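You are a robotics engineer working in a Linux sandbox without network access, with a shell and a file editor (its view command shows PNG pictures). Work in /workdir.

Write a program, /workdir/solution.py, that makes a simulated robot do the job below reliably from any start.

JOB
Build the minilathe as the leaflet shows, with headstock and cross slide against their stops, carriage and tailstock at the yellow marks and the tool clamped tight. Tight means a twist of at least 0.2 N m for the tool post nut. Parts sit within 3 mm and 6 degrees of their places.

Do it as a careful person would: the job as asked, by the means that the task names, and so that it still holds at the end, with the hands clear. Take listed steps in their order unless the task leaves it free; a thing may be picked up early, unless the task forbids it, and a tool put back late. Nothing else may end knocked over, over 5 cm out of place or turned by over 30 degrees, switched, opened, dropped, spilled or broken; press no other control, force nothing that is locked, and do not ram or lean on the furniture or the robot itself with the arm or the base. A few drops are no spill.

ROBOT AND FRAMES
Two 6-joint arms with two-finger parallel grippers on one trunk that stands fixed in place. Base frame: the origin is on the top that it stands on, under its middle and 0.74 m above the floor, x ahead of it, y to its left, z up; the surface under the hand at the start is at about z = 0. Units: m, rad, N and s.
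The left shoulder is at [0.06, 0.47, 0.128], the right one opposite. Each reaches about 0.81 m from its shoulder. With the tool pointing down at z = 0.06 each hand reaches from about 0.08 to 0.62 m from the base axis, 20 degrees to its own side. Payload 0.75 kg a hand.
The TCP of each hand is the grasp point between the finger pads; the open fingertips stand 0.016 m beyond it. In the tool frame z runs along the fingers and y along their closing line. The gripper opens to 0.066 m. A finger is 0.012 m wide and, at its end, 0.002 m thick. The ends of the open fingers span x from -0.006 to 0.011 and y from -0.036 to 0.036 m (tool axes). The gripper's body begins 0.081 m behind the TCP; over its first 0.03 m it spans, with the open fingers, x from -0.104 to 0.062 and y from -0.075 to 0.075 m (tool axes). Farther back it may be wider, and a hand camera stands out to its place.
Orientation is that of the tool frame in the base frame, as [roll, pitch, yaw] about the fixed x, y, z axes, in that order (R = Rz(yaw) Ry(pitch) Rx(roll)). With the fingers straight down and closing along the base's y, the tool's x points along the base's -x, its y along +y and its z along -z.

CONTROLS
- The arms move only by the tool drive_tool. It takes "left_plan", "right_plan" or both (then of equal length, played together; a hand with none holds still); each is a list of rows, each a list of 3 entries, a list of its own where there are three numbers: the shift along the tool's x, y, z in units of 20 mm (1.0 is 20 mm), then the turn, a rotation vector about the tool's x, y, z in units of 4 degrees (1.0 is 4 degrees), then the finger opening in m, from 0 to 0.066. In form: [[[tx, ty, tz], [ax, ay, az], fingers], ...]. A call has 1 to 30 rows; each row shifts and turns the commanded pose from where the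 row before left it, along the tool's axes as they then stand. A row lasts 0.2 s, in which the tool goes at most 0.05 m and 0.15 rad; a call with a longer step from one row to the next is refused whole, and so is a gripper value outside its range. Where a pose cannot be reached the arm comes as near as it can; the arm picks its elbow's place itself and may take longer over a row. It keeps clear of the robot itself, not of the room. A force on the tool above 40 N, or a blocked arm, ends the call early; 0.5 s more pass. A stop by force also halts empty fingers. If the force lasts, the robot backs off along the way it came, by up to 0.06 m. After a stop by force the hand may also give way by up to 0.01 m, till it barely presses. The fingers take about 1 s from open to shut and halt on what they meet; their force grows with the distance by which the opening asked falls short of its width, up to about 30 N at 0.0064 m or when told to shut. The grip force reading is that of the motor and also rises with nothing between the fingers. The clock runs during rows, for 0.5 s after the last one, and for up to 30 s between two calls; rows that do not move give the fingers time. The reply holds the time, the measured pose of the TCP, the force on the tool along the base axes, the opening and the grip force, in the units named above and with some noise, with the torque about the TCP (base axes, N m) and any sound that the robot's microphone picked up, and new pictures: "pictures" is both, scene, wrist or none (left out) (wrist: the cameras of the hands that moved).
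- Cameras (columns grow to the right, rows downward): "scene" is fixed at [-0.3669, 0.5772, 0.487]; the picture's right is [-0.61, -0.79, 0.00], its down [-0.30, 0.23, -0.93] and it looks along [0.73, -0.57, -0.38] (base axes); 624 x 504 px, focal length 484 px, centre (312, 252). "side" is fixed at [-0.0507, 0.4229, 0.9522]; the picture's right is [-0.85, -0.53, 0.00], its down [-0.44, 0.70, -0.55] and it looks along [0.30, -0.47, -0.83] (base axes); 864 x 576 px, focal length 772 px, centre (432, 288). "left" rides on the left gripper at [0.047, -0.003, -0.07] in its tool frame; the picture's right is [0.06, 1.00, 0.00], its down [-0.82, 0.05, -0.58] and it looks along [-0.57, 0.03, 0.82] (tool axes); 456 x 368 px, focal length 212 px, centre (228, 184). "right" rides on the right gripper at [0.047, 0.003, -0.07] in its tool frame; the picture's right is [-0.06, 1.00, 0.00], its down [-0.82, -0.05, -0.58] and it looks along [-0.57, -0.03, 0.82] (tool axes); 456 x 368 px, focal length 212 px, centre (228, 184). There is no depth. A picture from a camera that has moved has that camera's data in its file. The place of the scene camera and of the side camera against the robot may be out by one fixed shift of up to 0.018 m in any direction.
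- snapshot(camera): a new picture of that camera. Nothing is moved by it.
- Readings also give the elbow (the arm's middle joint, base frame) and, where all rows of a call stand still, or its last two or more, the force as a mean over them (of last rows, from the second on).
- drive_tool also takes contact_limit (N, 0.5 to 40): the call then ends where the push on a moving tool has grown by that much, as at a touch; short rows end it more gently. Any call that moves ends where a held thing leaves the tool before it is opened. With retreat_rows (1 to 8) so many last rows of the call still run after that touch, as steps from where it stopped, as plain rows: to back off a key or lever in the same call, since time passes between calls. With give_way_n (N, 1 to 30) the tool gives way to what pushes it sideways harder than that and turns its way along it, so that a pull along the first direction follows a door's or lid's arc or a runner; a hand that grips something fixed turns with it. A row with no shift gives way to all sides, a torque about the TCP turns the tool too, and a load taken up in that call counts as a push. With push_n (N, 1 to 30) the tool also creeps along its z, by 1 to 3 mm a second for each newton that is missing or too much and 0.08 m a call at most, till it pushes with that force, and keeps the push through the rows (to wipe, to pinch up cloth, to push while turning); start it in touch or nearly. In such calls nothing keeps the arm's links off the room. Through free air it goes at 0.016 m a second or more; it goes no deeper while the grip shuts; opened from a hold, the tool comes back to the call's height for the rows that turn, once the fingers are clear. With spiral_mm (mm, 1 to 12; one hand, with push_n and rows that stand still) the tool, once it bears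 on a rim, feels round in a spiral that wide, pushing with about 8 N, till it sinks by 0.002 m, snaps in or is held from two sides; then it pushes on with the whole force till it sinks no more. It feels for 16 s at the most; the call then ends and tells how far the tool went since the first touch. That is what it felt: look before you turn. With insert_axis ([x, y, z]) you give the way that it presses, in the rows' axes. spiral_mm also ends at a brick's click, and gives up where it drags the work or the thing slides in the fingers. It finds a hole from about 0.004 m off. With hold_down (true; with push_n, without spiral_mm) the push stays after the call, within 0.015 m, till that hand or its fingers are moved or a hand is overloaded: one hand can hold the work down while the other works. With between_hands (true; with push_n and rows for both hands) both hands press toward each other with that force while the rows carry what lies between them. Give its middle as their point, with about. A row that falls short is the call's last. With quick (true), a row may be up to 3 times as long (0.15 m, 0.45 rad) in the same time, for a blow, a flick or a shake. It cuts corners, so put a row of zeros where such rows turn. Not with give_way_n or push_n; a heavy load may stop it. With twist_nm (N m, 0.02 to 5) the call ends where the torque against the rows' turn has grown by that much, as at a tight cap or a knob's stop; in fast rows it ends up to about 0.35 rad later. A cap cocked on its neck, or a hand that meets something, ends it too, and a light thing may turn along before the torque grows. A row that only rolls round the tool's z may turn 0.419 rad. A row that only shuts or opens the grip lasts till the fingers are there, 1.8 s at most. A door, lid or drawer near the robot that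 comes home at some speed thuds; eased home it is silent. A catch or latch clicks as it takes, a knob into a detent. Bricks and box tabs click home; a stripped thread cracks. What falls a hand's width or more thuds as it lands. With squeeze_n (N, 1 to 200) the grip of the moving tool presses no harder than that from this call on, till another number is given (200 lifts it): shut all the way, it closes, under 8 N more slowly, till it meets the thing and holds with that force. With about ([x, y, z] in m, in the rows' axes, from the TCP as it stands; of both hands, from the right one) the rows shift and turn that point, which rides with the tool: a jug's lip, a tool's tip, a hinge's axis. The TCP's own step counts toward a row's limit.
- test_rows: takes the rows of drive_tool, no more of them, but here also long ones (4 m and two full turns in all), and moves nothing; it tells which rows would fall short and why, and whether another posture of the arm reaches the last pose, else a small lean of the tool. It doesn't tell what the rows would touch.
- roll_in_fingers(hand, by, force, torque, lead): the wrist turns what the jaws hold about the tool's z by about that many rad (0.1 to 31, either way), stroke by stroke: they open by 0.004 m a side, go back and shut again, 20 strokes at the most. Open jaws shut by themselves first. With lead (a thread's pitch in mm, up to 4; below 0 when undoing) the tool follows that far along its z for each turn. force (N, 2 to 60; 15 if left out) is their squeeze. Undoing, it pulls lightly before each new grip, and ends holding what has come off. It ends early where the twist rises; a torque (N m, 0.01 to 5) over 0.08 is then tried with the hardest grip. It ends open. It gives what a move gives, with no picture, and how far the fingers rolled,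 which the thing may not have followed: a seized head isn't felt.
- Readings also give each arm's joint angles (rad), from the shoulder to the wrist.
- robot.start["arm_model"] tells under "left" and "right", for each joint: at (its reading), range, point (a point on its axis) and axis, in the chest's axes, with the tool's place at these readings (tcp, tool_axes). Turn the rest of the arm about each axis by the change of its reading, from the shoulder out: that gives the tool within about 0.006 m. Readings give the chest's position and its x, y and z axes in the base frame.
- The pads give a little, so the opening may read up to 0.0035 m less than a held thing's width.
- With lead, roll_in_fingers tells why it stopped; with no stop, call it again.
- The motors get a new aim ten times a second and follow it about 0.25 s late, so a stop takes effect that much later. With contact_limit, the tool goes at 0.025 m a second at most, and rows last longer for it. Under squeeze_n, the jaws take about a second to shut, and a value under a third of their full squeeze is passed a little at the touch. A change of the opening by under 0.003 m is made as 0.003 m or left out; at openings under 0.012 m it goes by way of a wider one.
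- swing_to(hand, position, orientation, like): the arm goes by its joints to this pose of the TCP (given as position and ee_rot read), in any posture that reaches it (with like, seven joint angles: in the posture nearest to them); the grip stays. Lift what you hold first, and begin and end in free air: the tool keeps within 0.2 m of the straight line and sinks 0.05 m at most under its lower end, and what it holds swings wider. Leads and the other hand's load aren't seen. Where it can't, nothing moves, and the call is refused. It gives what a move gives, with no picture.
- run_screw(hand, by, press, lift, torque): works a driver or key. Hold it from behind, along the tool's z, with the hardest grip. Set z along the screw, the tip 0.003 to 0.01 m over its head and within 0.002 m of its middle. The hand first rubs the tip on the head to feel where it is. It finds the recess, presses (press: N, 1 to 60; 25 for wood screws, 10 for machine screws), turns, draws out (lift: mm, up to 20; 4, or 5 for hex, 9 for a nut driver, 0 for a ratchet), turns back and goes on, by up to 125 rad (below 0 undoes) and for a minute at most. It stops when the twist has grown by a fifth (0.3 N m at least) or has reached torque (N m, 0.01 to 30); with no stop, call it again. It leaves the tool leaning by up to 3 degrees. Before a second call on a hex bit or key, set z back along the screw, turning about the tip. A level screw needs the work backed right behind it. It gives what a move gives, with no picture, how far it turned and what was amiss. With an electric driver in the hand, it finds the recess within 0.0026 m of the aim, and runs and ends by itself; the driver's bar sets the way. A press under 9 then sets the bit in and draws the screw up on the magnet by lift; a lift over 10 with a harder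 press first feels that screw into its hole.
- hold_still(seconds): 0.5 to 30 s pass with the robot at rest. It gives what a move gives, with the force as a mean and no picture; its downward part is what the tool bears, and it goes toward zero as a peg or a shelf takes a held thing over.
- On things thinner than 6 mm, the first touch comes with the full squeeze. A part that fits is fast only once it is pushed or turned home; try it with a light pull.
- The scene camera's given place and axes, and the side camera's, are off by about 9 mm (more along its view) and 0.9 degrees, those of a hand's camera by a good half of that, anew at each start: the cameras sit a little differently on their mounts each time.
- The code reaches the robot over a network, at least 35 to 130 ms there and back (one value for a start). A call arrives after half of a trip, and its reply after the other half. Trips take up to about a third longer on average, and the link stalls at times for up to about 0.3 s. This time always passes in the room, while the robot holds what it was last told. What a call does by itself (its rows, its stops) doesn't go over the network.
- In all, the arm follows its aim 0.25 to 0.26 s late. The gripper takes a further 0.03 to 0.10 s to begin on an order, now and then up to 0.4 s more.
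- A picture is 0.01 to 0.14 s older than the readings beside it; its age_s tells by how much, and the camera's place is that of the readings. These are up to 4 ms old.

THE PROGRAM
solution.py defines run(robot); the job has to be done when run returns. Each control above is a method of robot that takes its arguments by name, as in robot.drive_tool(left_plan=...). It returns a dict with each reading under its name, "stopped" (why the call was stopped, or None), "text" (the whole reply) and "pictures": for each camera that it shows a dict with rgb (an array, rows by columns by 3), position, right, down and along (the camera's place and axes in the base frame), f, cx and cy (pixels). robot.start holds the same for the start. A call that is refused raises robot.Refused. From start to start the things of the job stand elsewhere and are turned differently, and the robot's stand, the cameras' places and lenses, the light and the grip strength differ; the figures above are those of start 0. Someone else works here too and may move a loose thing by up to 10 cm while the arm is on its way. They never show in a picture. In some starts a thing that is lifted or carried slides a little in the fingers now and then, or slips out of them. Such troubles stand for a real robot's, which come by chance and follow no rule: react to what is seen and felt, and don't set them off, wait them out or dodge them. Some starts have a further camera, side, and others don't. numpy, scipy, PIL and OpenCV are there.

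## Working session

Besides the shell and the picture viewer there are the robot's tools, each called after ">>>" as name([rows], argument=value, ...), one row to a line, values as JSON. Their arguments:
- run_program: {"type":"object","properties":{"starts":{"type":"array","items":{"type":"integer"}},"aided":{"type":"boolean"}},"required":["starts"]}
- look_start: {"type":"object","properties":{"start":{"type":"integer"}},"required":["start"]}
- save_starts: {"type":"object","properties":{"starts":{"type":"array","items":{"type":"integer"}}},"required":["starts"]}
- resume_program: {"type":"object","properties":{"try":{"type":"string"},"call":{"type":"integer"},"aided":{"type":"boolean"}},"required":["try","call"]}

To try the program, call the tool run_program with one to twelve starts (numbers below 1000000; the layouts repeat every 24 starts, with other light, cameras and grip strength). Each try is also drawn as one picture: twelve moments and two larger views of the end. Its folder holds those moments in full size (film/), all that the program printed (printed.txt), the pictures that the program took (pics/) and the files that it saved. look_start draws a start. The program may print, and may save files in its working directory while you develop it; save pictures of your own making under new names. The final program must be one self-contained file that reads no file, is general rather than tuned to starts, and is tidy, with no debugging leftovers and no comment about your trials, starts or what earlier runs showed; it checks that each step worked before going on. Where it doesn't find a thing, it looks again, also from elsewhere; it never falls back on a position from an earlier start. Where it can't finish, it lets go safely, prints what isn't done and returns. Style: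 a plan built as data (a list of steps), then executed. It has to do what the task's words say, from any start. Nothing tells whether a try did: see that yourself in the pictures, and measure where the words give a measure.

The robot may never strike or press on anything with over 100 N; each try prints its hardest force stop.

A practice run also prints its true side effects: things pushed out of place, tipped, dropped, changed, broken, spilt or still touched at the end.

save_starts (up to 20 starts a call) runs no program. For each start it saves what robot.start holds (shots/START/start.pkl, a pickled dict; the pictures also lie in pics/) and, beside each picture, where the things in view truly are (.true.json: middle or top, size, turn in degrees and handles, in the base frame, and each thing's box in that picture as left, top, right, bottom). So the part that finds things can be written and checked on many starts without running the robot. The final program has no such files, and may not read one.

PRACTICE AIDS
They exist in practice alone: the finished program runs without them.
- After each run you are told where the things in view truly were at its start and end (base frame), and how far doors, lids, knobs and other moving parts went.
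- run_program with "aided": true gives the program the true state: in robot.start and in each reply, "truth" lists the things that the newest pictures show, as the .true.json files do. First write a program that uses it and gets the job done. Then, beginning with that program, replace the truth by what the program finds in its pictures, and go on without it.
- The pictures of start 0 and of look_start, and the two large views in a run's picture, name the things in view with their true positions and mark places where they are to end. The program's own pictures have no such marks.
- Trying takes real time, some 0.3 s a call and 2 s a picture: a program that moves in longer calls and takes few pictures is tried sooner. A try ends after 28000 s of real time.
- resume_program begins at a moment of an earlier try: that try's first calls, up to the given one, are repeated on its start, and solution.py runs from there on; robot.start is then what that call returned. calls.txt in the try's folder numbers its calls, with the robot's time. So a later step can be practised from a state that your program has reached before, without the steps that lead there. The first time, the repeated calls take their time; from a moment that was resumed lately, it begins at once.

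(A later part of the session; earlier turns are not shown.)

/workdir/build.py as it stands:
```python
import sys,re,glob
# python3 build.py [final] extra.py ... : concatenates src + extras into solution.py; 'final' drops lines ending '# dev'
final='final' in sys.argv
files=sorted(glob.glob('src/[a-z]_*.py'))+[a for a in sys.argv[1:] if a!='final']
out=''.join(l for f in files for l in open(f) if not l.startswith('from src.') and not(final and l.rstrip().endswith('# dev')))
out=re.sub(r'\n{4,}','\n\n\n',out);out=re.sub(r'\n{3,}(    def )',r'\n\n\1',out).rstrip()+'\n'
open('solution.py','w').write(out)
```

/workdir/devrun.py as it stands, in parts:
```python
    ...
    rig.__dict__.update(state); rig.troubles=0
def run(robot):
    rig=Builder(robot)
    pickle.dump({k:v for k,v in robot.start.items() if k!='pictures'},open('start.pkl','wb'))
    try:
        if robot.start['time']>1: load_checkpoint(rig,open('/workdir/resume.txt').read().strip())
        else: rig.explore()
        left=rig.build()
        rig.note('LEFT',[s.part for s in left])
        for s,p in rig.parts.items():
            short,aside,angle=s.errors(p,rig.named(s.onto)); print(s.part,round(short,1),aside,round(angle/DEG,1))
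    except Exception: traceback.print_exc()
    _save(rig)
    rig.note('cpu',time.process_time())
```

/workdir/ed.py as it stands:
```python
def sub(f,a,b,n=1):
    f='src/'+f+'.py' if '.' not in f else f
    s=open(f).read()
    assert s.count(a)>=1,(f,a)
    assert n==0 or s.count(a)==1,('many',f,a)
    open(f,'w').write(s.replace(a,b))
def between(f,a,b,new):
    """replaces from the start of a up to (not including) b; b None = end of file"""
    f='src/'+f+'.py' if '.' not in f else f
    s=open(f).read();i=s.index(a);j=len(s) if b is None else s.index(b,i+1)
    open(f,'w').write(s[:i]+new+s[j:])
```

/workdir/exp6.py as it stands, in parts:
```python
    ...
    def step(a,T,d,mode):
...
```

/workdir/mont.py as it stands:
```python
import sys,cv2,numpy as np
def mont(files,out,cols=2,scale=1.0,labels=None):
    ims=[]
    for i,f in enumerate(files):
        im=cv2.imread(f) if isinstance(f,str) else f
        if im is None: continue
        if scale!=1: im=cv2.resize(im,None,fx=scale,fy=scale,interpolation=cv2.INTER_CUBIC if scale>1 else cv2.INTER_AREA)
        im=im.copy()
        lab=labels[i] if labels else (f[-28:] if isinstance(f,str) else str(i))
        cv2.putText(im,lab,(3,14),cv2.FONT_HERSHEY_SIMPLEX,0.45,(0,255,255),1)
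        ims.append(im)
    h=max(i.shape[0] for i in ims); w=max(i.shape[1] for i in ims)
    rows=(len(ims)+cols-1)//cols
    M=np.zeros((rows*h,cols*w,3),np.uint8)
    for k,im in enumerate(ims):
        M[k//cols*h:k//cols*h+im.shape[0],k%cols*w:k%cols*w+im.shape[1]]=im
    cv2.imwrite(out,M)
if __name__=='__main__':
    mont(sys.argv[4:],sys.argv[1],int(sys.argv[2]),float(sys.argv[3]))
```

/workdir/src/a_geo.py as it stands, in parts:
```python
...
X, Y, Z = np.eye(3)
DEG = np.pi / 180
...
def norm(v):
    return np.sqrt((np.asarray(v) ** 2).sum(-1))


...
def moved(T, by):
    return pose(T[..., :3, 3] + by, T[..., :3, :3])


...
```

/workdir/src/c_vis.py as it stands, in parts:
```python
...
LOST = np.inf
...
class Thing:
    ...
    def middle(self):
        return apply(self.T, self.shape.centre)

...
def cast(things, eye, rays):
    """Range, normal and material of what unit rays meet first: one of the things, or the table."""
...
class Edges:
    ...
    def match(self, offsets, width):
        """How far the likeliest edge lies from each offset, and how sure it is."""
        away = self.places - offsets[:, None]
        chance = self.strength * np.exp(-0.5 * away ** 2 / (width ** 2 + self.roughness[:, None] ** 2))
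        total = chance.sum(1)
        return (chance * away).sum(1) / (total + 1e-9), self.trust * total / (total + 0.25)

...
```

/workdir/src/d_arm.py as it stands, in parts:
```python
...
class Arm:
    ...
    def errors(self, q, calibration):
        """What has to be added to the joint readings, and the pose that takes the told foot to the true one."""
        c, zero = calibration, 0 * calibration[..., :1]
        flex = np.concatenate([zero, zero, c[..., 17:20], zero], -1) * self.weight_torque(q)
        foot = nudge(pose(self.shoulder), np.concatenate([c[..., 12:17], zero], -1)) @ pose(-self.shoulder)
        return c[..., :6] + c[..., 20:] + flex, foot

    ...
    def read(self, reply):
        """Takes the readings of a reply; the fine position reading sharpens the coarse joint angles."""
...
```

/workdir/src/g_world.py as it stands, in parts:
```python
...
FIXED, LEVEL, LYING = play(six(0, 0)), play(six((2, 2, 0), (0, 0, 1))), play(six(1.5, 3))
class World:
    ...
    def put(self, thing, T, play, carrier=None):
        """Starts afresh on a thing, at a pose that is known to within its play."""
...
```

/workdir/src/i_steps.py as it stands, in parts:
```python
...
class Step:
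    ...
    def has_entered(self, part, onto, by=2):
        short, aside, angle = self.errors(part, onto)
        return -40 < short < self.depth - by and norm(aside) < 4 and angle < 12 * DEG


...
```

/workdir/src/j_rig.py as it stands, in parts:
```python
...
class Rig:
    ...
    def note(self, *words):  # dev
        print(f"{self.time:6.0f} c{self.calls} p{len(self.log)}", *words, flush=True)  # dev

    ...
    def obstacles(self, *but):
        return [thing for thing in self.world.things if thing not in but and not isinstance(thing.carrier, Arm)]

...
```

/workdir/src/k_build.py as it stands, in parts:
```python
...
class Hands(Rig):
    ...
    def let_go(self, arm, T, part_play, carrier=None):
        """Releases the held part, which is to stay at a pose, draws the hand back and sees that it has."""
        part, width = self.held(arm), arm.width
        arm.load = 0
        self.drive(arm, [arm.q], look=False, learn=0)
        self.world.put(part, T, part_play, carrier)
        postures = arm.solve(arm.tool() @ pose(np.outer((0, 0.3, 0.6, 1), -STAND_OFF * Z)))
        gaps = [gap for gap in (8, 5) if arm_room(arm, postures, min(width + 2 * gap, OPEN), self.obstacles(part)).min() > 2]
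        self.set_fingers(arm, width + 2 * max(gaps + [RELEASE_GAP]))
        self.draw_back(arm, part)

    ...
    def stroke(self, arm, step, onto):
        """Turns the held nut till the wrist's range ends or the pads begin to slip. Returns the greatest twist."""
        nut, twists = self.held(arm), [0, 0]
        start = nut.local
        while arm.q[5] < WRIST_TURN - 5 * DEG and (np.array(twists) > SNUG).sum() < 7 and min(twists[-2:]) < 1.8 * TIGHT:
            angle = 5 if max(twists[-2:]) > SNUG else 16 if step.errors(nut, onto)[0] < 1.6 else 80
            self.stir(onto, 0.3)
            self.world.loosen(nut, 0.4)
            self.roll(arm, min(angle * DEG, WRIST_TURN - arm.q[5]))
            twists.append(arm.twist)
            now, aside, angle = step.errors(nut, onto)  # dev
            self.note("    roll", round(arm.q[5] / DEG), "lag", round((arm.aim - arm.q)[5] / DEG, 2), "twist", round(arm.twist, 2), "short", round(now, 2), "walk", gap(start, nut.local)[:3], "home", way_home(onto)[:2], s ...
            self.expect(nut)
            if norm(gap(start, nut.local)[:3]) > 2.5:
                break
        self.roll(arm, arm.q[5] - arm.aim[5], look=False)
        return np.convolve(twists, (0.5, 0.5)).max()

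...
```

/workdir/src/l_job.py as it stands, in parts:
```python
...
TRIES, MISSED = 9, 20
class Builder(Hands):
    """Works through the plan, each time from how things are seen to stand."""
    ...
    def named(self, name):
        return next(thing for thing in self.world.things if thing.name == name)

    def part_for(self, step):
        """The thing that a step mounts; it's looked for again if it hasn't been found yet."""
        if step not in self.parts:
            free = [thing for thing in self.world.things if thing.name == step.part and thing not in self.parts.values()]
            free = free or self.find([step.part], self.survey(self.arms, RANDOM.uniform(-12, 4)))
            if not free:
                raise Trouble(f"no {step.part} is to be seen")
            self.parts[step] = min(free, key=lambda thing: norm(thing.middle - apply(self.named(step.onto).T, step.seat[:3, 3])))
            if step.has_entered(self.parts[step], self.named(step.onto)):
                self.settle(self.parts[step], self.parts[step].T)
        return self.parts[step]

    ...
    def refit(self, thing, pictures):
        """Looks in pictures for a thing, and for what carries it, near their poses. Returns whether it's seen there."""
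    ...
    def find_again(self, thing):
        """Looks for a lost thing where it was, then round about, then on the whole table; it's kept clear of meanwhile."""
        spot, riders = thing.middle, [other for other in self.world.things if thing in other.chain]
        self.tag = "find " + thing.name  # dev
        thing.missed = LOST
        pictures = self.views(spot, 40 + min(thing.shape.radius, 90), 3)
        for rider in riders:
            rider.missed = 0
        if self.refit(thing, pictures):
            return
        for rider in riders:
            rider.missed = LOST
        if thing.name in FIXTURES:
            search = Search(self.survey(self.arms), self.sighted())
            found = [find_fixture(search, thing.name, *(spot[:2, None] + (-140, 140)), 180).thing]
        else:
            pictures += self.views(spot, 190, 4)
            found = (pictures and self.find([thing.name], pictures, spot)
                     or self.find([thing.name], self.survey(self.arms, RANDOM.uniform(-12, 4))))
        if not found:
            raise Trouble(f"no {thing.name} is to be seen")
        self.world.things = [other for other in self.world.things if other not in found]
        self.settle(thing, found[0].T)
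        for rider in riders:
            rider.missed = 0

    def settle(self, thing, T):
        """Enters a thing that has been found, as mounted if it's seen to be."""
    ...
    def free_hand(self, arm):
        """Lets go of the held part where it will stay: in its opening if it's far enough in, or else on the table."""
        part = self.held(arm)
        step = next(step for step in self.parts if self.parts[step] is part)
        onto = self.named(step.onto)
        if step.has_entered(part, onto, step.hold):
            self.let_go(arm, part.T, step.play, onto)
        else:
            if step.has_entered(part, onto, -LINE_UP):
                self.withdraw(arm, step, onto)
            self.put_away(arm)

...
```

```bash
cd /workdir && sed -n 66,229p runs/025_start0/printed.txt | cut -c1-190
```

```text
  1187 c544 p64   gripped [-0.04 -0.31 -0.01 -0.27 -0.04  0.08] 0.87/86 width 24.4 25.4
  1188 c545 p65     steered [ 1.83 -0.52 -0.02]
  1190 c546 p66     steered [ 1.62 -0.34 -0.02]
  1191 c547 p67     steered [ 1.51 -0.35 -0.02]
  1196 c551 p69   released -0.5 [-0.22 -0.21 -0.  ] 0.3 0.95/65
  1196 c551 p69 STEP slide
  1211 c555 p71   inspected slide 1.9 [-0.01 -0.96  1.11] 1.3 2.0 [-0.01 -0.7   0.43] 0.8 0.91/117
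  1211 c555 p71  plan slide right cost 7.9 stop 0 w 35 tilt 1 1
  1222 c558 p72   standoff right [ 0.46 -0.37  0.26 -0.31  0.34 -0.07] 0.89/126
  1233 c565 p78   gripped [-0.44 -0.2  -1.13  0.14  0.   -0.14] 0.89/149 width 35.4 35.4
  1233 c565 p78  plan slide right cost 2.1 stop 0 w 35 tilt 1 1
  1234 c566 p79     push 2.6 -> -0.0 [-0.01 -0.05  0.72] 0.5 0 bias [-0.   -0.02  0.53] onto [ 0.08  0.16 -0.02] 0.90/84 0.96/99
  1239 c570 p81   released 0.2 [-0.   -0.04  0.36] 0.2 0.94/99
  1239 c570 p81 STEP tailstock
  1239 c570 p81  plan tailstock right cost 1.4 mark 0 w 45 tilt 16 15
  1246 c572 p82   standoff right [-1.27 -0.58  2.33  0.66 -0.55  0.29] 0.95/252
  1266 c577 p86   gripped [-0.2   0.21 -0.39 -0.01 -0.03 -0.  ] 0.94/262 width 45.8 45.4
  1273 c579 p88   lifted [-1.2   1.87 -1.12  0.18  0.26 -0.22] 0.95/245 trim [ 0.06  0.    0.11  0.06 -0.04  0.14]
  1273 c579 p88  plan tailstock right cost 0.8 mark 0 w 46 tilt 15 15
  1278 c580 p89   brought [ 1.24  2.77 -0.14 -0.08  0.07  0.56] 0.96/253 slip [ 0.05 -0.05 -0.02  0.04  0.11  0.  ]
  1280 c581 p90     line 4.3 [ 1.42  0.01 11.41] 0.2 0.94/257 0.95/24
  1282 c582 p91     line 5.1 [ 0.07  0.   -0.57] 0.2 0.94/255 0.97/23
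  1283 c583 p92     line 1.8 [-0.37 -0.   -0.64] 0.2 0.94/256 0.96/31
  1284 c584 p93     line 2.0 [ 0.11  0.   -0.58] 0.3 0.94/256 0.97/30
  1285 c585 p94     push 3.5 -> 59.7 [-1.17 -0.01  0.28] 0.1 0 bias [0.  0.  0.4] onto [-0.07  0.02  0.  ] 0.96/257 0.89/36
  1287 c586 p95     push 1.5 -> 57.9 [-1.86 -0.01  0.29] 0.4 0 bias [-0.74 -0.    0.36] onto [0.06 0.09 0.  ] 0.96/259 0.89/40
  1288 c587 p96     push 8.5 -> 50.9 [-0.35 -0.    0.52] 0.4 0 bias [-0.59 -0.    0.42] onto [0.1  0.11 0.  ] 0.96/269 0.83/96
  1290 c588 p97     push 22.7 -> 29.7 [-0.32 -0.    0.52] 0.4 0 bias [-0.48 -0.    0.46] onto [ 0.08 -0.03 -0.  ] 0.95/251 0.85/196
  1292 c589 p98     push 29.7 -> 0.1 [-0.39 -0.    0.46] 0.2 0 bias [-0.44 -0.    0.46] onto [0.16 0.04 0.  ] 0.92/250 0.93/207
  1299 c594 p101   released 0.0 [0.   0.   0.11] 0.2 0.92/226
  1299 c594 p101 STEP centre
  1299 c594 p101  plan centre right cost 15.0 shaft 0 w 16 tilt 22 21
  1321 c597 p102   standoff right [-0.93 -0.88  1.99  1.05  0.15  1.95] 0.73/52
  1327 c602 p106   gripped [ 0.08 -0.81  0.14  0.4   0.2   0.01] 0.77/66 width 14.5 15.8
  1330 c604 p108   lifted [ 0.2  -0.66  0.1  -1.1  -0.31  0.42] 0.83/42 trim [ 0.01 -0.06  0.11 -0.1  -0.14  0.07]
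  1348 c607 p109   brought [-0.22  2.41 -0.82  0.15 -0.33  0.21] 0.89/38 slip [-0.03 -0.13  0.04  0.16 -0.05 -0.09]
  1354 c612 p114   down [-0.26  1.16  0.74 -0.21 -0.23  0.17]
  1359 c616 p116   lies [ 0.96  2.83  0.04 -0.19 -2.32 -3.89] 0.54/53
centre: the centre can't be reached
  1359 c616 p116 STEP centre
  1359 c616 p116  plan centre right cost 16.6 shaft 0 w 16 tilt 19 21
  1372 c618 p117   standoff right [ 0.43 -0.56 -0.64  0.11  0.97 -0.72] 0.47/53
  1378 c623 p121   gripped [ 0.2   0.1   0.07  0.42 -0.08  0.07] 0.62/66 width 14.5 15.8
  1381 c625 p123   lifted [ 0.94  0.27 -0.25 -0.07 -0.28  0.02] 0.89/33 trim [-0.04  0.04 -0.04 -0.02 -0.02 -0.07]
  1381 c625 p123  plan centre right cost 8.8 shaft 0 w 14 tilt 20 23
  1392 c627 p124   brought [ 0.2  -1.46  0.83 -0.13  0.18  0.08] 0.85/34 slip [-0.02  0.04 -0.16 -0.18  0.01 -0.12]
  1394 c628 p125     line 3.5 [ 0.2  -0.02 10.59] 0.0 0.87/31 0.95/80
  1396 c629 p126     line 4.0 [-0.47 -0.    0.31] 0.2 0.89/33 0.96/100
  1397 c630 p127     line 0.9 [0.82 0.   0.27] 0.1 0.88/32 0.96/90
  1398 c631 p128     line 2.2 [-0.72 -0.   -0.12] 0.3 0.90/33 0.98/99
  1399 c632 p129     line 2.2 [-0.28 -0.   -0.2 ] 0.1 0.90/34 0.98/99
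  1401 c633 p130     push 3.7 -> 29.2 [-0.38 -0.    0.2 ] 0.1 0 bias [0. 0. 0.] onto [-0.02 -0.6   0.01] 0.86/30 0.98/91
  1402 c634 p131     push 1.9 -> 26.4 [ 0.17 -0.    0.38] 0.3 0 bias [ 0.07 -0.    0.15] onto [-0.09 -0.1   0.01] 0.87/26 0.97/90
  1404 c635 p132     push 5.7 -> 20.4 [ 0.12 -0.    0.45] 0.2 0 bias [ 0.09 -0.    0.27] onto [-0.12 -0.12  0.01] 0.83/24 0.96/89
  1405 c636 p133     push 17.8 -> 3.7 [ 0.08 -0.    0.93] 0.3 0 bias [ 0.08 -0.    0.54] onto [-0.07 -0.83 -0.09] 0.73/14 0.96/113
  1406 c637 p134     push 3.7 -> 2.0 [ 0.11 -0.    0.9 ] 0.4 0 bias [ 0.1  -0.    0.68] onto [-0.1  -1.08 -0.14] 0.69/14 0.95/114
  1408 c638 p135     push 2.0 -> 2.1 [-0.05 -0.    0.91] 0.5 1 bias [ 0.04 -0.    0.77] onto [-0.15 -1.35 -0.16] 0.71/14 0.96/114
  1410 c639 p136     push 2.1 -> 2.2 [ 0.06 -0.01  1.23] 0.2 2 bias [ 0.04 -0.    0.95] onto [-0.21 -2.3  -0.17] 0.72/14 0.96/114
  1413 c640 p137     push 2.2 -> 2.2 [ 0.05 -0.01  1.09] 0.4 3 bias [ 0.05 -0.01  1.01] onto [-0.22 -2.49 -0.16] 0.74/14 0.96/112
  1416 c641 p138     push 2.2 -> 2.2 [-0.05 -0.01  1.05] 0.2 4 bias [ 0.01 -0.01  1.03] onto [-0.25 -2.69 -0.19] 0.73/14 0.96/113
  1421 c645 p140   released 0.7 [ 0.04 -0.    0.01] 0.2 0.74/26
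  1421 c645 p140 STEP tailstock
  1431 c648 p142   inspected tailstock 2.5 [-0.22 -0.   -0.19] 0.5 2.2 [-0.21 -0.    0.17] 0.2 0.93/264
  1431 c648 p142  plan tailstock right cost 1.8 mark 0 w 45 tilt 15 15
  1438 c650 p143   standoff right [ 0.19 -0.85 -0.33  0.1  -0.08 -0.24] 0.91/266
  1445 c655 p147   gripped [-0.18 -0.24 -0.06 -0.19  0.15 -0.06] 0.92/272 width 45.8 45.4
  1445 c655 p147  plan tailstock right cost 0.9 mark 0 w 46 tilt 15 15
  1446 c656 p148     push 2.3 -> 0.7 [0.69 0.   0.03] 0.1 0 bias [0.28 0.   0.25] onto [ 0.05 -0.01 -0.  ] 0.91/251 0.94/208
  1453 c661 p151   released 0.4 [0.36 0.   0.08] 0.3 0.91/234
  1453 c661 p151 STEP stop
  1453 c661 p151  plan stop right cost 4.6 drop 0 w 46 tilt 28 30
  1465 c664 p152   standoff right [-5.91 -4.28  1.87  2.61 -0.08  1.15] 0.98/107
  1472 c670 p157   gripped [-0.22  0.17  0.56  0.01  0.11 -0.18] 0.95/122 width 44.9 45.6
  1475 c672 p159   lifted [ 0.96 -0.87 -0.02 -0.03 -0.45  0.2 ] 0.95/101 trim [-0.01 -0.06  0.07 -0.11 -0.19  0.06]
  1475 c672 p159  plan stop right cost 2.1 drop 0 w 45 tilt 31 31
  1486 c674 p160   brought [ 3.22  1.57 -0.32 -0.45 -0.26 -0.54] 0.71/100 slip [-0.05 -0.37  0.01  0.37 -0.14 -0.07]
  1488 c675 p161     line 15.2 [2.47 0.14 0.  ] 0.7 0.61/101 0.90/212
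  1489 c676 p162     line 3.9 [ 1.65 -0.29 -0.  ] 0.4 0.56/101 0.87/181
  1491 c677 p163     line 1.7 [ 0.42 -0.47 -0.  ] 0.2 0.57/101 0.87/168
  1492 c678 p164     push 3.2 -> 8.8 [0.47 0.22 0.  ] 0.3 0 bias [0. 0. 0.] onto [-0.01  0.1   0.  ] 0.56/102 0.83/167
  1494 c679 p165     push 1.5 -> 8.1 [-0.03 -0.03 -0.  ] 0.4 0 bias [0. 0. 0.] onto [0.03 0.08 0.  ] 0.59/102 0.86/160
  1495 c680 p166     push 1.5 -> 6.3 [0.02 0.66 0.  ] 0.2 0 bias [0.01 0.26 0.  ] onto [0.13 0.16 0.  ] 0.61/102 0.84/161
  1496 c681 p167     push 7.1 -> -0.1 [-0.21  0.71  0.  ] 0.4 0 bias [-0.08  0.44  0.  ] onto [0.02 0.3  0.  ] 0.56/101 0.84/138
  1502 c685 p169   released 0.2 [-0.24  0.47  0.  ] 0.7 0.65/105
  1502 c685 p169 STEP wheel
  1502 c685 p169  plan wheel left cost 6.5 shaft 0 w 35 tilt 12 30
  1521 c689 p170   standoff left [ 1.76  2.16 -0.48  0.23  0.59 -0.04] 0.89/74
  1528 c695 p175   gripped [-0.19  0.23 -0.1  -0.   -0.03  0.09] 0.91/100 width 34.8 35
  1532 c697 p177   lifted [-0.12  1.44 -1.28 -0.02 -0.18  0.16] 0.90/81 trim [ 0.09 -0.03  0.18 -0.15 -0.16  0.  ]
  1532 c697 p177  plan wheel left cost 5.3 shaft 0 w 35 tilt 12 30
  1537 c698 p178   brought [-3.19  0.2   0.09 -0.11  0.49 -0.29] 0.91/82 slip [ 0.04  0.02  0.16 -0.3   0.09  0.1 ]
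  1538 c699 p179     line 6.3 [-0.01 -0.9  12.93] 0.3 0.91/81 0.85/105
  1540 c700 p180     line 5.1 [-0.01 -0.64  2.32] 0.4 0.91/81 0.90/105
  1541 c701 p181     line 2.5 [-0.   -0.13  0.01] 0.1 0.93/75 0.87/96
  1542 c702 p182     push 4.0 -> 14.0 [0.01 0.47 0.23] 0.2 0 bias [0. 0. 0.] onto [ 0.05  0.02 -0.  ] 0.91/71 0.84/90
  1544 c703 p183     push 1.5 -> 13.8 [-0.   -0.02  0.51] 0.6 1 bias [-0.   -0.1  -0.13] onto [ 0.07 -0.09 -0.01] 0.92/69 0.84/89
  1546 c704 p184     push 2.5 -> 8.4 [-0.   -0.18  0.15] 0.9 0 bias [-0.   -0.13 -0.02] onto [-0.01  0.22  0.04] 0.89/70 0.85/83
  1548 c705 p185     push 9.2 -> 0.8 [-0.   -0.26 -0.65] 0.2 0 bias [-0.   -0.18 -0.27] onto [0.06 0.14 0.11] 0.89/44 0.86/59
  1549 c706 p186     push 1.6 -> 0.7 [-0.01 -0.56 -0.63] 0.3 1 bias [-0.   -0.34 -0.41] onto [0.09 0.03 0.21] 0.89/43 0.85/58
  1555 c710 p188   released 0.4 [ 0.    0.   -0.03] 0.5 0.93/49
  1555 c710 p188 STEP wheel
  1555 c710 p188  plan wheel right cost 4.6 shaft 0 w 35 tilt 15 21
  1573 c714 p189   standoff right [ 0.11 -0.3   2.1  -0.24 -0.12  0.42] 0.93/63
  1579 c719 p193   gripped [ 0.01 -0.32  0.33 -0.25  0.19  0.24] 0.87/91 width 34.0 35
  1582 c721 p195   lifted [ 0.18  0.59  0.57 -0.   -0.14 -0.06] 0.90/71 trim [ 0.05 -0.09  0.01  0.02 -0.01  0.09]
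  1582 c721 p195  plan wheel right cost 3.8 shaft 0 w 34 tilt 16 15
  1586 c722 p196   brought [-0.54  1.4  -2.25  0.39  0.25  0.3 ] 0.91/79 slip [-0.02 -0.07 -0.31  0.42  0.01 -0.1 ]
  1588 c723 p197     line 3.7 [0.48 0.08 9.47] 0.4 0.90/80 0.95/199
  1589 c724 p198     line 4.9 [-0.16 -0.01 -0.8 ] 0.1 0.89/80 0.94/198
  1590 c725 p199     line 1.5 [-0.93 -0.02 -1.13] 0.2 0.85/78 0.97/200
  1591 c726 p200     line 3.0 [ 0.26  0.   -0.3 ] 0.2 0.92/80 0.96/201
  1593 c727 p201     push 4.5 -> 13.3 [0.57 0.01 0.06] 0.1 0 bias [0. 0. 0.] onto [-0.04  0.19 -0.02] 0.93/66 0.95/204
  1594 c728 p202     push 1.5 -> 13.3 [0.63 0.01 0.07] 0.1 1 bias [-0.1  -0.   -0.13] onto [-0.05  0.34 -0.05] 0.93/66 0.95/203
  1596 c729 p203     push 2.5 -> 13.4 [0.7  0.01 0.15] 0.7 2 bias [-0.32 -0.    0.02] onto [ 0.    2.32 -0.09] 0.93/66 0.96/200
  1599 c730 p203   followed tailstock [  0.52 198.4 ] 0.97/199 [-0.    0.67 -0.07 -0.5  -0.1   0.24]
  1599 c730 p204     push 2.5 -> 13.9 [0.92 0.02 0.03] 0.9 3 bias [-0.32 -0.    0.02] onto [ 0.01  4.87 -0.21] 0.93/66 0.97/199
  1603 c731 p205     push 2.5 -> 13.7 [0.78 0.02 0.17] 0.8 4 bias [-0.32 -0.    0.02] onto [-0.09  6.16 -0.21] 0.90/68 0.96/200
  1606 c732 p206     push 2.5 -> 13.6 [ 0.4   0.01 -0.12] 0.9 5 bias [-0.32 -0.    0.02] onto [-0.02  7.11 -0.25] 0.92/65 0.96/200
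  1608 c733 p207     push 2.5 -> 13.3 [0.44 0.01 0.32] 0.4 6 bias [-0.59 -0.01 -0.14] onto [-0.03  7.54 -0.26] 0.91/67 0.97/201
  1611 c734 p208     push 2.5 -> 13.5 [0.56 0.02 0.14] 0.6 7 bias [-0.59 -0.01 -0.14] onto [-0.09  8.57 -0.29] 0.92/64 0.96/199
  1614 c735 p209     push 2.5 -> 13.8 [ 0.48  0.01 -0.23] 0.6 8 bias [-0.59 -0.01 -0.14] onto [-0.11  9.36 -0.32] 0.93/66 0.96/200
  1617 c736 p210     push 2.5 -> 14.2 [ 0.49  0.01 -0.43] 0.9 9 bias [-0.64 -0.01  0.05] onto [-0.21  9.77 -0.31] 0.95/64 0.95/202
  1618 c737 p211     push -5.2 -> 19.1 [ 0.84  0.02 -0.68] 0.2 0 bias [0. 0. 0.] onto [-0.04  0.52 -0.04] 0.87/78 0.95/200
wheel: the wheel doesn't go in
  1621 c739 p212 STEP wheel
  1621 c739 p212  plan wheel right cost 3.6 shaft 0 w 34 tilt 15 15
  1622 c740 p213   brought [-0.12 -0.13 -1.4   0.41 -0.03 -0.13] 0.89/79 slip [-0.01  0.03 -0.05  0.25 -0.03 -0.03]
  1624 c741 p214     line 3.8 [-0.57  0.05 10.9 ] 0.1 0.89/79 0.95/199
  1626 c742 p215     line 6.2 [ 0.57  0.02 -0.08] 0.1 0.88/79 0.94/197
  1627 c743 p216     line 2.1 [-0.97 -0.04 -1.78] 0.3 0.91/79 0.95/205
  1628 c744 p217     line 2.3 [0.31 0.01 0.13] 0.3 0.89/79 0.96/203
  1629 c745 p218     push 3.8 -> 14.1 [ 0.17  0.   -0.31] 0.4 0 bias [0. 0. 0.] onto [0.06 0.32 0.  ] 0.93/64 0.94/204
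  1630 c746 p219     push 1.5 -> 13.7 [0.32 0.01 0.02] 0.3 1 bias [-0.32 -0.01  0.02] onto [0.06 0.33 0.  ] 0.92/65 0.95/200
  1633 c747 p220     push 2.5 -> 11.7 [-0.04  0.    1.44] 0.3 0 bias [-0.21 -0.    0.59] onto [-0.02  1.47 -0.01] 0.88/70 0.98/218
  1634 c748 p221     push 6.4 -> 3.5 [0.16 0.01 1.25] 0.2 0 bias [-0.06  0.    0.85] onto [ 0.08  1.43 -0.01] 0.84/74 0.99/173
  1635 c749 p222     push 3.5 -> 0.3 [0.26 0.01 1.21] 0.5 0 bias [0.06 0.01 1.  ] onto [0.03 1.53 0.04] 0.93/48 0.98/150
  1640 c753 p224   released 0.8 [0.07 0.   0.16] 0.2 0.87/76
  1640 c753 p224 STEP tailstock
  1651 c756 p226   inspected tailstock -11.2 [-0.42 -0.   -0.06] 1.6 -11.5 [-0.28 -0.   -0.01] 1.4 0.93/251
  1651 c756 p226  plan tailstock right cost 2.7 mark 0 w 45 tilt 0 0
  1656 c758 p227   standoff right [-1.15  1.9  -0.86 -0.08  0.58  0.02] 0.96/216
  1663 c763 p231   gripped [-0.25 -0.11  0.23  0.08 -0.1   0.04] 0.97/235 width 45.8 45.4
  1663 c763 p231  plan tailstock right cost 1.5 mark 0 w 46 tilt 0 0
  1665 c764 p232     push -11.5 -> -0.9 [-0.35 -0.    0.31] 0.4 0 bias [-0.14 -0.    0.37] onto [-0.02  0.04  0.  ] 0.97/207 0.93/148
  1666 c765 p233     push -0.9 -> -0.7 [-0.35 -0.    0.37] 0.4 1 bias [-0.22 -0.    0.37] onto [-0.03  0.1   0.  ] 0.96/208 0.92/147
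  1671 c769 p235   released -0.7 [-0.17 -0.    0.01] 0.3 0.97/211
  1671 c769 p235 LEFT []
headstock 0.7 [0.91 0.   0.51] 0.7
gear 1.0 [ 0.03  0.   -0.16] 0.4
chuck 0.5 [ 0.19  0.   -0.27] 0.5
motor 0.3 [ 0.18 -0.05  0.  ] 0.8
guard -0.1 [-0.   -0.57 -0.  ] 0.7
carriage -0.6 [0.53 0.   0.11] 1.0
slide 0.1 [0.   0.18 0.21] 0.1
post 0.3 [0.37 0.39 0.  ] 0.4
tool 0.1 [-0.68 -0.21  0.  ] 1.7
ring -0.2 [-0.17 -0.13  0.  ] 0.5
nut 0.1 [-0.01 -0.29  0.  ] 0.4
tailstock -0.7 [-0.17 -0.    0.01] 0.3
centre 0.4 [ 0.11  0.   -0.03] 0.4
stop 0.2 [0.15 0.41 0.  ] 0.6
wheel 0.4 [-0.   -0.02 -0.08] 0.4
wheel 0.7 [ 0.08  0.   -0.13] 0.4
  1671 c769 p235 cpu 137.866655696
```

```bash
cd /workdir && ls runs/025_start0 | head -40; ls runs | tail -5; cat src/d_arm.py; cat src/c_vis.py
```

```text
calls.txt
ck471.pkl
ck500.pkl
ck532.pkl
ck551.pkl
ck570.pkl
ck594.pkl
ck616.pkl
ck645.pkl
ck661.pkl
ck685.pkl
ck710.pkl
ck739.pkl
ck753.pkl
film
film.png
log.pkl
pics
printed.txt
solution.py
start.pkl
021_start0
022_start0
023_start0
024_start0
025_start0
from src.a_geo import *  # dev


# ---------------------------------------------------------------- one arm

UPPER_ARM, FOREARM, WRIST_TO_TCP = np.array([59.55, 0, 300]), 300.0, 200.0
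# The part of each joint's range that is used: elbow up, and clear of the stretched elbow and wrist.
JOINT_LOW = np.array([-75, -75, 24, -135, 8, -173]) * DEG
JOINT_HIGH = np.array([75, 68, 165, 135, 124, 173]) * DEG
FLANGE = turn(Y, 90)[:3, :3]
OPEN = 66.0
FINGERTIP = np.array([3.0, 0, 16])
# How far an aim has to lead each joint to overcome its friction; how that grows, and how the joint sags, per N m of the
# arm's own weight; and how far the joint gives per N mm of load.
DEAD_BAND = np.array([0.14, 0.19, 0.33, 0.07, 0.07, 0.2]) * DEG
BAND_GROWTH = np.array([0, 0.082, 0, 0, 0, 0]) * DEG
SAG = np.array([0, 0.14, 0.16, 0.7, 0.5, 0]) * DEG
GIVE = DEG / np.array([1800, 4500, 4300, 440, 700, 200])
# Spread of an arm's errors: joint zeros, camera mount, place and lean of the foot, flex under its own weight, and a
# rest in each joint that changes with the posture.
POSTURE_SPREAD = np.array([0.05, 0.05, 0.05, 0.1, 0.1, 0.1]) * DEG
CALIBRATION_SPREAD = np.r_[np.array([1, 0.4, 0.4, 2.5, 2.5, 2.5]) * DEG, six((0.4, 0.3, 0.7), 0.4), six((4, 4, 1.5), 0.3)[:5],
                           np.full(3, 0.15 * DEG), POSTURE_SPREAD]


class Arm:
    """Kinematics, calibration and present state of one arm. Joint angles are as the right arm counts them."""

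    def __init__(self, name, start):
        self.name = name
        self.side = side = 1 if name == "left" else -1
        self.shoulder = (np.array(start["arm_model"][name]["point"][1]) + start["chest position"]) * 1000
        self.signs = np.array([-side, 1, 1, -side, 1, -side])
        along = unit(np.array([-0.573, 0.034 * side, 0.819]))
        right = unit(np.cross([-0.817, 0.049 * side, -0.574], along))
        self.mount = pose((47.3, -2.8 * side, -70), np.c_[right, np.cross(along, right), along])
        self.calibration = np.zeros(len(CALIBRATION_SPREAD))
        self.read(start)
        self.aim, self.trim, self.anchored, self.fingers, self.load = self.q, np.zeros(6), False, OPEN, 0
        self.parked = self.station(0, 300, 0, 0, 480)

    def frames(self, q):
        """Tool pose as the motors tell it, with a point on each joint's axis and the axes."""
        R = rot(q[..., None] * np.array([Z, Y, Y, X, Y, X]) - np.outer(np.arange(6) == 2, Y * np.pi / 2))
        for joint in range(1, 6):
            R[..., joint, :, :] = R[..., joint - 1, :, :] @ R[..., joint, :, :]
        elbow = self.shoulder + R[..., 1, :, :] @ UPPER_ARM
        wrist = elbow + R[..., 2, :, 0] * FOREARM
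        points = np.stack(np.broadcast_arrays(self.shoulder, self.shoulder, elbow, wrist, wrist, wrist), -2)
        axes = transposed(R)[..., np.arange(6), (2, 1, 1, 0, 1, 0), :]
        return pose(wrist + WRIST_TO_TCP * R[..., 5, :, 0], R[..., 5, :, :] @ FLANGE), points, axes

    def jacobian(self, q, about=(0, 0, 0)):
        """How a point given in the tool's frame shifts, and the tool turns, with each joint."""
        T, points, axes = self.frames(q)
        return transposed(np.concatenate([np.cross(axes, apply(T, about)[..., None, :] - points), axes], -1))

    def weight_torque(self, q):
        """Torque of the arm's own weight on each joint, N m."""
        T, points, axes = self.frames(q)
        shoulder, elbow, wrist = np.moveaxis(points[..., 1:4, :], -2, 0)
        centres = np.stack([0.3 * shoulder + 0.7 * elbow, (elbow + wrist) / 2, apply(T, (-10, 0, -110))], -2)
        levers = (centres[..., None, :, :] - points[..., None, :]) / 1000
        torques = 7.7 * (levers[..., 0] * axes[..., 1:2] - levers[..., 1] * axes[..., :1])
        return (torques * (np.arange(6)[:, None] <= (1, 2, 5))).sum(-1)

    def errors(self, q, calibration):
        """What has to be added to the joint readings, and the pose that takes the told foot to the true one."""
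        c, zero = calibration, 0 * calibration[..., :1]
        flex = np.concatenate([zero, zero, c[..., 17:20], zero], -1) * self.weight_torque(q)
        foot = nudge(pose(self.shoulder), np.concatenate([c[..., 12:17], zero], -1)) @ pose(-self.shoulder)
        return c[..., :6] + c[..., 20:] + flex, foot

    def tool(self, q=None, calibration=None):
        """True pose of the tool."""
        q = self.q if q is None else q
        offsets, foot = self.errors(q, self.calibration if calibration is None else calibration)
        return foot @ self.frames(q + offsets)[0]

    def eye(self, calibration=None):
        """True pose of the hand camera in the tool's frame."""
        error = (self.calibration if calibration is None else calibration)[..., 6:12]
        return nudge(pose(FINGERTIP), error) @ pose(-FINGERTIP) @ self.mount

    def camera(self, q=None, calibration=None):
        return self.tool(q, calibration) @ self.eye(calibration)

    @property
    def T(self):
        """What the hand holds is placed against its camera."""
        return self.camera()

    def solve(self, T, exact=True):
        """Joint readings at which the tool is truly at T; not a number where the arm can't get there."""
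        T = inv(self.errors(self.q, self.calibration)[1]) @ T
        x, y, z = np.moveaxis(T[..., :3, 3] - WRIST_TO_TCP * T[..., :3, 2] - self.shoulder, -1, 0)
        out, upper, kink = np.hypot(x, y), norm(UPPER_ARM), np.arctan2(UPPER_ARM[0], UPPER_ARM[2])
        reach, waist = np.clip(np.hypot(out, z), 20, upper + FOREARM - 0.1), np.arctan2(y, x)
        shoulder = np.arctan2(out, z) - kink - np.arccos((upper ** 2 + reach ** 2 - FOREARM ** 2) / (2 * upper * reach))
        elbow = np.pi + kink - np.arccos((upper ** 2 + FOREARM ** 2 - reach ** 2) / (2 * upper * FOREARM))
        forearm = rot(Z * waist[..., None]) @ rot(Y * (shoulder + elbow - np.pi / 2)[..., None])
        M = transposed(forearm) @ T[..., :3, :3] @ FLANGE.T
        q = np.stack([waist, shoulder, elbow, np.arctan2(M[..., 1, 0], -M[..., 2, 0]),
                      np.arccos(np.clip(M[..., 0, 0], -1, 1)), np.arctan2(M[..., 0, 1], M[..., 0, 2])], -1)
        q = q - self.errors(q if exact else self.q, self.calibration)[0]
        return np.where(((q > JOINT_LOW) & (q < JOINT_HIGH)).all(-1)[..., None], q, np.nan)

    def station(self, waist, reach, roll, tilt=15, height=415):
        """A posture with the wrist at a reach and height, turned toward the other arm by the waist, and the tool down."""
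        return self.solve(shift(*self.shoulder[:2]) @ turn(Z, -self.side * waist) @ shift(reach, 0, height) @ turn(Z, roll)
                          @ turn(Y, 180 + tilt) @ shift(0, 0, WRIST_TO_TCP))

    def read(self, reply):
        """Takes the readings of a reply; the fine position reading sharpens the coarse joint angles."""
        name = self.name
        q = np.array(reply[name + "_joint angles"])[[0, 1, 3, 4, 5, 6]] * self.signs
        told = pose(np.array(reply[name + "_position"]) * 1000, Rotation.from_euler("xyz", reply[name + "_ee_rot"]).as_matrix())
        weights = 1 / six(0.07, 0.06)
        J = self.jacobian(q) * weights[:, None]
        self.q = q + np.linalg.solve(J.T @ J + np.eye(6) / 0.0006 ** 2, J.T @ (gap(self.frames(q)[0], told) * weights))
        self.width, self.twist = reply[name + "_gripper_width"] * 1000, -told[:3, 2] @ reply[name + "_moment"]

    def aims(self, postures, push=(0, 0, 0), about=(0, 0, 0)):
        """The aims that take the joints through postures against their friction, pushing with a point of the tool."""
        change = np.diff(postures, axis=0, prepend=[self.q])
        lead = np.sign(change) * (np.abs(change) > 0.02 * DEG)
        loads = np.asarray(push) @ self.jacobian(postures, about)[:, :3] + self.load * self.jacobian(postures, FINGERTIP)[:, 2]
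        weight = self.weight_torque(postures)
        return postures - SAG * weight - self.trim + (DEAD_BAND + BAND_GROWTH * np.abs(weight)) * lead + GIVE * loads, lead[-1]

    def rows(self, aims):
        """Rows that lead the commanded pose through joint aims, and the aim that each row ends at."""
        path = [self.aim]
        for aim in aims:
            count = excess = 1
            while excess >= 1:
                count = int(np.ceil(count * excess))
                part = np.linspace(path[-1], aim, count + 1)
                poses = self.frames(part)[0]
                steps = gap(poses[:-1], poses[1:])
                excess = max(norm(steps[:, :3]).max() / 42, norm(steps[:, 3:]).max() / 0.14)
            path += list(part[1:])
        poses = self.frames(np.array(path))[0]
        steps = inv(poses[:-1]) @ poses[1:]
        return [[(s[:3, 3] / 20).tolist(), (rotvec(s) / (4 * DEG)).tolist(), self.fingers / 1000] for s in steps], path[1:]
from src.a_geo import *  # dev


# ---------------------------------------------------------------- fitting shapes to pictures

class Picture:
    """A camera picture with the best estimate T of the camera's pose."""

    def __init__(self, data):
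        self.rgb = np.ascontiguousarray(data["rgb"], np.uint8)
        self.f, self.centre = data["f"], np.array([data["cx"], data["cy"]]) - 0.5
        axes = np.linalg.svd(np.c_[data["right"], data["down"], data["along"]])
        self.T = pose(np.array(data["position"]) * 1000, axes[0] @ axes[2])
        self.usable = np.zeros(self.rgb.shape[:2], np.uint8)
        self.usable[3:-3, 3:-3] = 1

    def project(self, points):
        """Pixels and depths of points."""
        local = (points - self.T[:3, 3]) @ self.T[:3, :3]
        return local[..., :2] / np.maximum(local[..., 2:], 1) * self.f + self.centre, local[..., 2]

    def rays(self, pixels):
        flat = (pixels - self.centre) / self.f
        return unit(flat @ self.T[:3, :2].T + self.T[:3, 2])

    def shows(self, pixels):
        height, width = self.usable.shape
        column, row = np.clip(np.rint(pixels), 0, (width - 1, height - 1)).astype(int).T
        return self.usable[row, column].T > 0

    def may_show(self, thing):
        x, y, depth = (thing.middle - self.T[:3, 3]) @ self.T[:3, :3]
        half = self.centre / self.f
        return bool(np.all(np.abs([x, y]) - half * depth < thing.shape.radius * np.hypot(1, half)))


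LOST = np.inf


@dataclass(eq=False)
class Thing:
    """A shape with its pose in the frame of whatever carries it.

    Its play holds the steps by which it may easily move. Missed counts the edge marks that pictures have lately failed
    to show; it's LOST while the pose is no more than a guess.
    """
    name: str
    shape: Shape
    local: np.ndarray
    carrier: "Thing" = None
    play: np.ndarray = None
    missed: float = 0

    @property
    def T(self):
        return self.carrier.T @ self.local if self.carrier else self.local

    @property
    def middle(self):
        return apply(self.T, self.shape.centre)

    @property
    def chain(self):
        """The thing, the thing that carries it, and so on."""
        return [self] + (self.carrier.chain if isinstance(self.carrier, Thing) else [])


def clearance(things, points, table=True):
    """How far points are from the nearest of the things, or the table; negative inside."""
    least = points[:, 2] if table else np.full(len(points), np.inf)
    for thing in things:
        least = np.minimum(least, thing.shape.distance(apply(inv(thing.T), points)))
    return least


def cast(things, eye, rays):
    """Range, normal and material of what unit rays meet first: one of the things, or the table."""
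    down = rays[:, 2] < -0.05
    reach = np.where(down, -eye[2] / np.minimum(rays[:, 2], -0.05), 1e4)
    normal, material = np.tile(Z, (len(rays), 1)), np.where(down, MATERIAL["table"], MATERIAL["unknown"])
    for thing in things:
        T = thing.T
        R, to_centre = T[:3, :3], apply(T, thing.shape.centre) - eye
        near = np.flatnonzero(to_centre @ to_centre - (rays @ to_centre) ** 2 < thing.shape.radius ** 2)
        if near.size:
            r, n, m = thing.shape.cast((eye - T[:3, 3]) @ R, rays[near] @ R)
            hit = r < reach[near]
            reach[near[hit]], normal[near[hit]], material[near[hit]] = r[hit], n[hit] @ R.T, m[hit]
    return reach, normal, material


def colour_steps():
    """For each pair of materials, the direction in which the colour changes; zero where it may go either way."""
    colours = np.array([colour for colour, *_ in MATERIALS.values()], np.float32)
    step = colours[None] - colours[:, None]
    sure = norm(step) > 60
    for a, b in product(("metal", "unknown"), MATERIALS):
        if a == "unknown" or b not in ("black", "hole", "finger", "red", "blue"):
            sure[MATERIAL[a], MATERIAL[b]] = sure[MATERIAL[b], MATERIAL[a]] = False
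    return unit(step) * sure[..., None]


COLOUR_STEPS = colour_steps()
MODEL_ERROR = 0.2


class Edges:
    """The edges that a thing should show in a picture, and how edge-like the picture is across each of them."""

    STEP = 0.5

    def __init__(self, picture, thing, scene, search, spacing=3.0):
        self.picture, self.thing = picture, thing
        shape, eye = thing.shape, picture.T[:3, 3]
        facing = (shape.normals @ apply(inv(thing.T), eye) > shape.offsets)[shape.sides]
        index = np.flatnonzero(np.where(shape.outline_only, facing[:, 0] ^ facing[:, 1], facing.any(1)))
        points = apply(thing.T, shape.marks[index])
        pixels, depth = picture.project(points)
        along = picture.project(points + shape.pieces[index] @ thing.T[:3, :3].T)[0] - pixels
        length = norm(along) * ((depth > 20) & picture.shows(pixels))
        spaced = np.diff(np.floor(np.cumsum(length) / spacing), prepend=0) > 0
        index, points, pixels, along = index[spaced], points[spaced], pixels[spaced], unit(along[spaced])
        across = along[:, ::-1] * (-1, 1)

        rays = picture.rays(np.concatenate([pixels, pixels - 0.7 * across, pixels + 0.7 * across]))
        reach, normal, material = (np.stack(np.split(a, 3)) for a in cast(scene, eye, rays))
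        hits = np.stack(np.split(rays, 3)) * reach[..., None]
        flush = ((normal[1] * normal[2]).sum(1) > 0.85) & (np.abs(((hits[1] - hits[2]) * normal[1]).sum(1)) < 0.6)
        keep = (reach[0] > norm(points - eye) - 0.7) & ~(flush & (material[1] == material[2]))
        keep &= picture.shows(pixels + 2 * across) & picture.shows(pixels - 2 * across)
        self.index, self.pixels, self.across = index[keep], pixels[keep], across[keep]
        self.step = COLOUR_STEPS[material[1], material[2]][keep]
        self.trust = np.where(self.step.any(1), 1.0, np.where((material[1] == material[2])[keep], 0.4, 0.7))
        self.length, self.roughness = self.trust.sum(), MODEL_ERROR * picture.f / depth[spaced][keep]
        self.offsets = np.arange(-search, search + 0.1, self.STEP)
        self.strength = self.scan(along[keep]) if keep.any() else np.zeros((0, len(self.offsets)))

    def __len__(self):
        return len(self.index)

    def scan(self, along):
        """Between 0 and 1 at each offset across each edge: how much it looks like the expected edge."""
        offsets = np.arange(-3, len(self.offsets) + 3) * self.STEP + self.offsets[0]
        grid = self.pixels[:, None] + offsets[:, None] * self.across[:, None]
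        colour = sum(cv2.remap(self.picture.rgb, (grid + side * along[:, None]).astype(np.float32), None,
                               cv2.INTER_LINEAR, borderMode=cv2.BORDER_REPLICATE) / np.float32(3) for side in (-1.3, 0, 1.3))
        change = (colour[:, 4:] + colour[:, 3:-1] - colour[:, 1:-3] - colour[:, :-4]) / 2
        size = np.where(self.step.any(1)[:, None], np.einsum("nkc,nc->nk", change, self.step), norm(change))
        before, here, after = size[:, :-2], size[:, 1:-1], size[:, 2:]
        peak = (here > before) & (here >= after) & (here > 0) & self.picture.shows(grid[:, 3:-3])
        self.places = self.offsets + self.STEP * np.clip((after - before) / np.maximum(4 * here - 2 * before - 2 * after, 1e-6), -0.5, 0.5)
        contrast = here / (8 + 0.1 * colour[:, 3:-3].mean(2))
        return peak * contrast ** 2 / (1 + contrast ** 2)

    def now(self):
        """For the present poses: the points, their offsets across the edges, and the offsets' gradients."""
        picture = self.picture
        points = apply(self.thing.T, self.thing.shape.marks[self.index])
        pixels, depth = picture.project(points)
        slope = np.c_[self.across * picture.f, -((pixels - picture.centre) * self.across).sum(1)] / np.maximum(depth, 10)[:, None]
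        return points, ((pixels - self.pixels) * self.across).sum(1), slope @ picture.T[:3, :3].T

    def match(self, offsets, width):
        """How far the likeliest edge lies from each offset, and how sure it is."""
        away = self.places - offsets[:, None]
        chance = self.strength * np.exp(-0.5 * away ** 2 / (width ** 2 + self.roughness[:, None] ** 2))
        total = chance.sum(1)
        return (chance * away).sum(1) / (total + 1e-9), self.trust * total / (total + 0.25)

    def equations(self, width):
        """Points on the edges, the gradients of their offsets, how far these are off, and their weights."""
        points, offsets, slopes = self.now()
        away, weights = self.match(offsets, width)
        return points, slopes, away, weights / ((0.3 + width) ** 2 + self.roughness ** 2) / np.hypot(1, weights.sum() / 50)

    def support(self):
        """The share of the edges that the picture bears out at the present poses."""
        return self.match(self.now()[1], 0.7)[1].sum() / 0.8 / max(self.length, 1e-9)


def gradients(T, points, slopes):
    """How offsets with these slopes at these points change as a frame shifts and turns along its own axes."""
    return np.c_[slopes @ T[:3, :3], np.cross(points - T[:3, 3], slopes) @ T[:3, :3]]


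def stepped(T, step):
    """T shifted and turned along its own axes."""
    return T @ pose(step[..., :3], rot(step[..., 3:]))


def fit(thing, pictures, others, widths, play):
    """Moves a thing, with those of the others that it carries, within a play onto their edges. Returns the edges."""
    start, total, scene = thing.local, np.zeros(6), others + [thing]
    for width in widths:
        found = [Edges(p, t, scene, np.ceil(2.5 * width + 1)) for p in pictures for t in scene if thing in t.chain]
        found = [edges for edges in found if len(edges) > 3]
        for _ in range(2):
            H, b = np.eye(6), -total
            for edges in found:
                points, slopes, away, weights = edges.equations(width)
                J = gradients(thing.T, points, slopes) @ play
                H, b = H + J.T * weights @ J, b + J.T @ (weights * away)
            total += np.linalg.solve(H, b)
            thing.local = stepped(start, play @ total)
    return found
```

```bash
cd /workdir
cat > sm.py <<'E'
import sys,glob,re
for d in sorted(glob.glob(f'runs/{sys.argv[1]}_*'),key=lambda s:int(s.split('start')[1])):
    if len(sys.argv)>2 and d.split('start')[1] not in sys.argv[2:]: continue
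    L=open(d+'/printed.txt').read().splitlines()
    print('==',d)
    seq=[];out=[]
    for i,l in enumerate(L):
        m=re.match(r'\s*(\d+) c(\d+) p(\d+) (.*)',l)
        if m:
            last=m
            t=m[4].strip()
            if t.startswith('STEP'):
                if not seq or seq[-1][0]!=t[5:]: seq.append([t[5:],m[1],1])
                else: seq[-1][2]+=1
            elif re.match('STOP|SOUND|DROPPED|MISSED|LEFT|cpu|anchor',t): out.append(f'  L{i+1} c{m[2]} p{m[3]} {t[:130]}')
        elif re.match(r'\w+: ',l) or 'Error' in l or l.startswith('  File'): out.append(f'  L{i+1} c{last[2]} p{last[3]} {l[:150]}')
    print('  '+' '.join(f'{a[:5]}'+(f'x{n}' if n>1 else '') for a,t,n in seq),'| t',last[1])
    prev=None
    for o in out:
        k=re.sub(r'^  L\d+ c\d+ p\d+ ','',o)
        if k==prev: continue
        prev=k; print(o)
E
python3 - <<'E'
from ed import *
sub('l_job','''                arm.load = 0
                self.world.put(part, moved(part.T, -(part.middle[2] - 15) * Z), LYING)
                part.missed = LOST
''','''                step, arm.load = self.step_of(part), 0
                fall = cast(self.obstacles(), part.middle, -Z[None])[0][0] - 12
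                self.world.put(part, moved(part.T, -Z * fall * (not step.has_entered(part, self.named(step.onto)))), LYING)
                part.missed = LOST
''')
sub('l_job','''        step = next(step for step in self.parts if self.parts[step] is part)
''','''        step = self.step_of(part)
''')
sub('l_job','''    def part_for(self, step):''','''    def step_of(self, part):
        return next(step for step in self.parts if self.parts[step] is part)

    def part_for(self, step):''')
sub('l_job','''        if self.refit(thing, pictures):
            return
''','''        if self.refit(thing, pictures):
            return None if thing.carrier else self.settle(thing, thing.T)
''')
sub('k_build','''[t for t in self.last["truth"] or [] if "nut" in str(t)]''','''[t["yaw"] for t in self.last["truth"] or [] if "nut" in str(t)]''')
sub('devrun','''        for s,p in rig.parts.items():
            short,aside,angle=s.errors(p,rig.named(s.onto)); print(s.part,round(short,1),aside,round(angle/DEG,1))''','''        print(' '.join('%s %.1f/%.1f/%.1f'%(s.part,e[0],norm(e[1]),e[2]/DEG) for s,p in rig.parts.items() for e in [s.errors(p,rig.named(s.onto))]))''') if False else None
E
python3 - <<'E'
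s=open('/workdir/devrun.py').read()
a='''        for s,p in rig.parts.items():
            short,aside,angle=s.errors(p,rig.named(s.onto)); print(s.part,round(short,1),aside,round(angle/DEG,1))'''
b='''        rig.note(' '.join('%s %.1f/%.1f/%.1f'%(s.part,e[0],norm(e[1]),e[2]/DEG) for s,p in rig.parts.items() for e in [s.errors(p,rig.named(s.onto))]))'''
assert a in s
s=s.replace(a,b)
# notes go to a file so the tool reply stays short
s=s.replace('''def run(robot):
    rig=Builder(robot)
''','''def run(robot):
    import sys
    out=sys.stdout; sys.stdout=sys.stderr=open('notes.txt','w',buffering=1)
    try: run_(robot)
    finally:
        sys.stdout=out; print(open('notes.txt').read().splitlines()[-3][:200])
def run_(robot):
    rig=Builder(robot)
''')
open('/workdir/devrun.py','w').write(s)
E
sed -i "s#/printed.txt#/notes.txt#" sm.py; grep -n printed lv.py; python3 build.py devrun.py && python3 -c "import solution"
```

```text
(no output)
```

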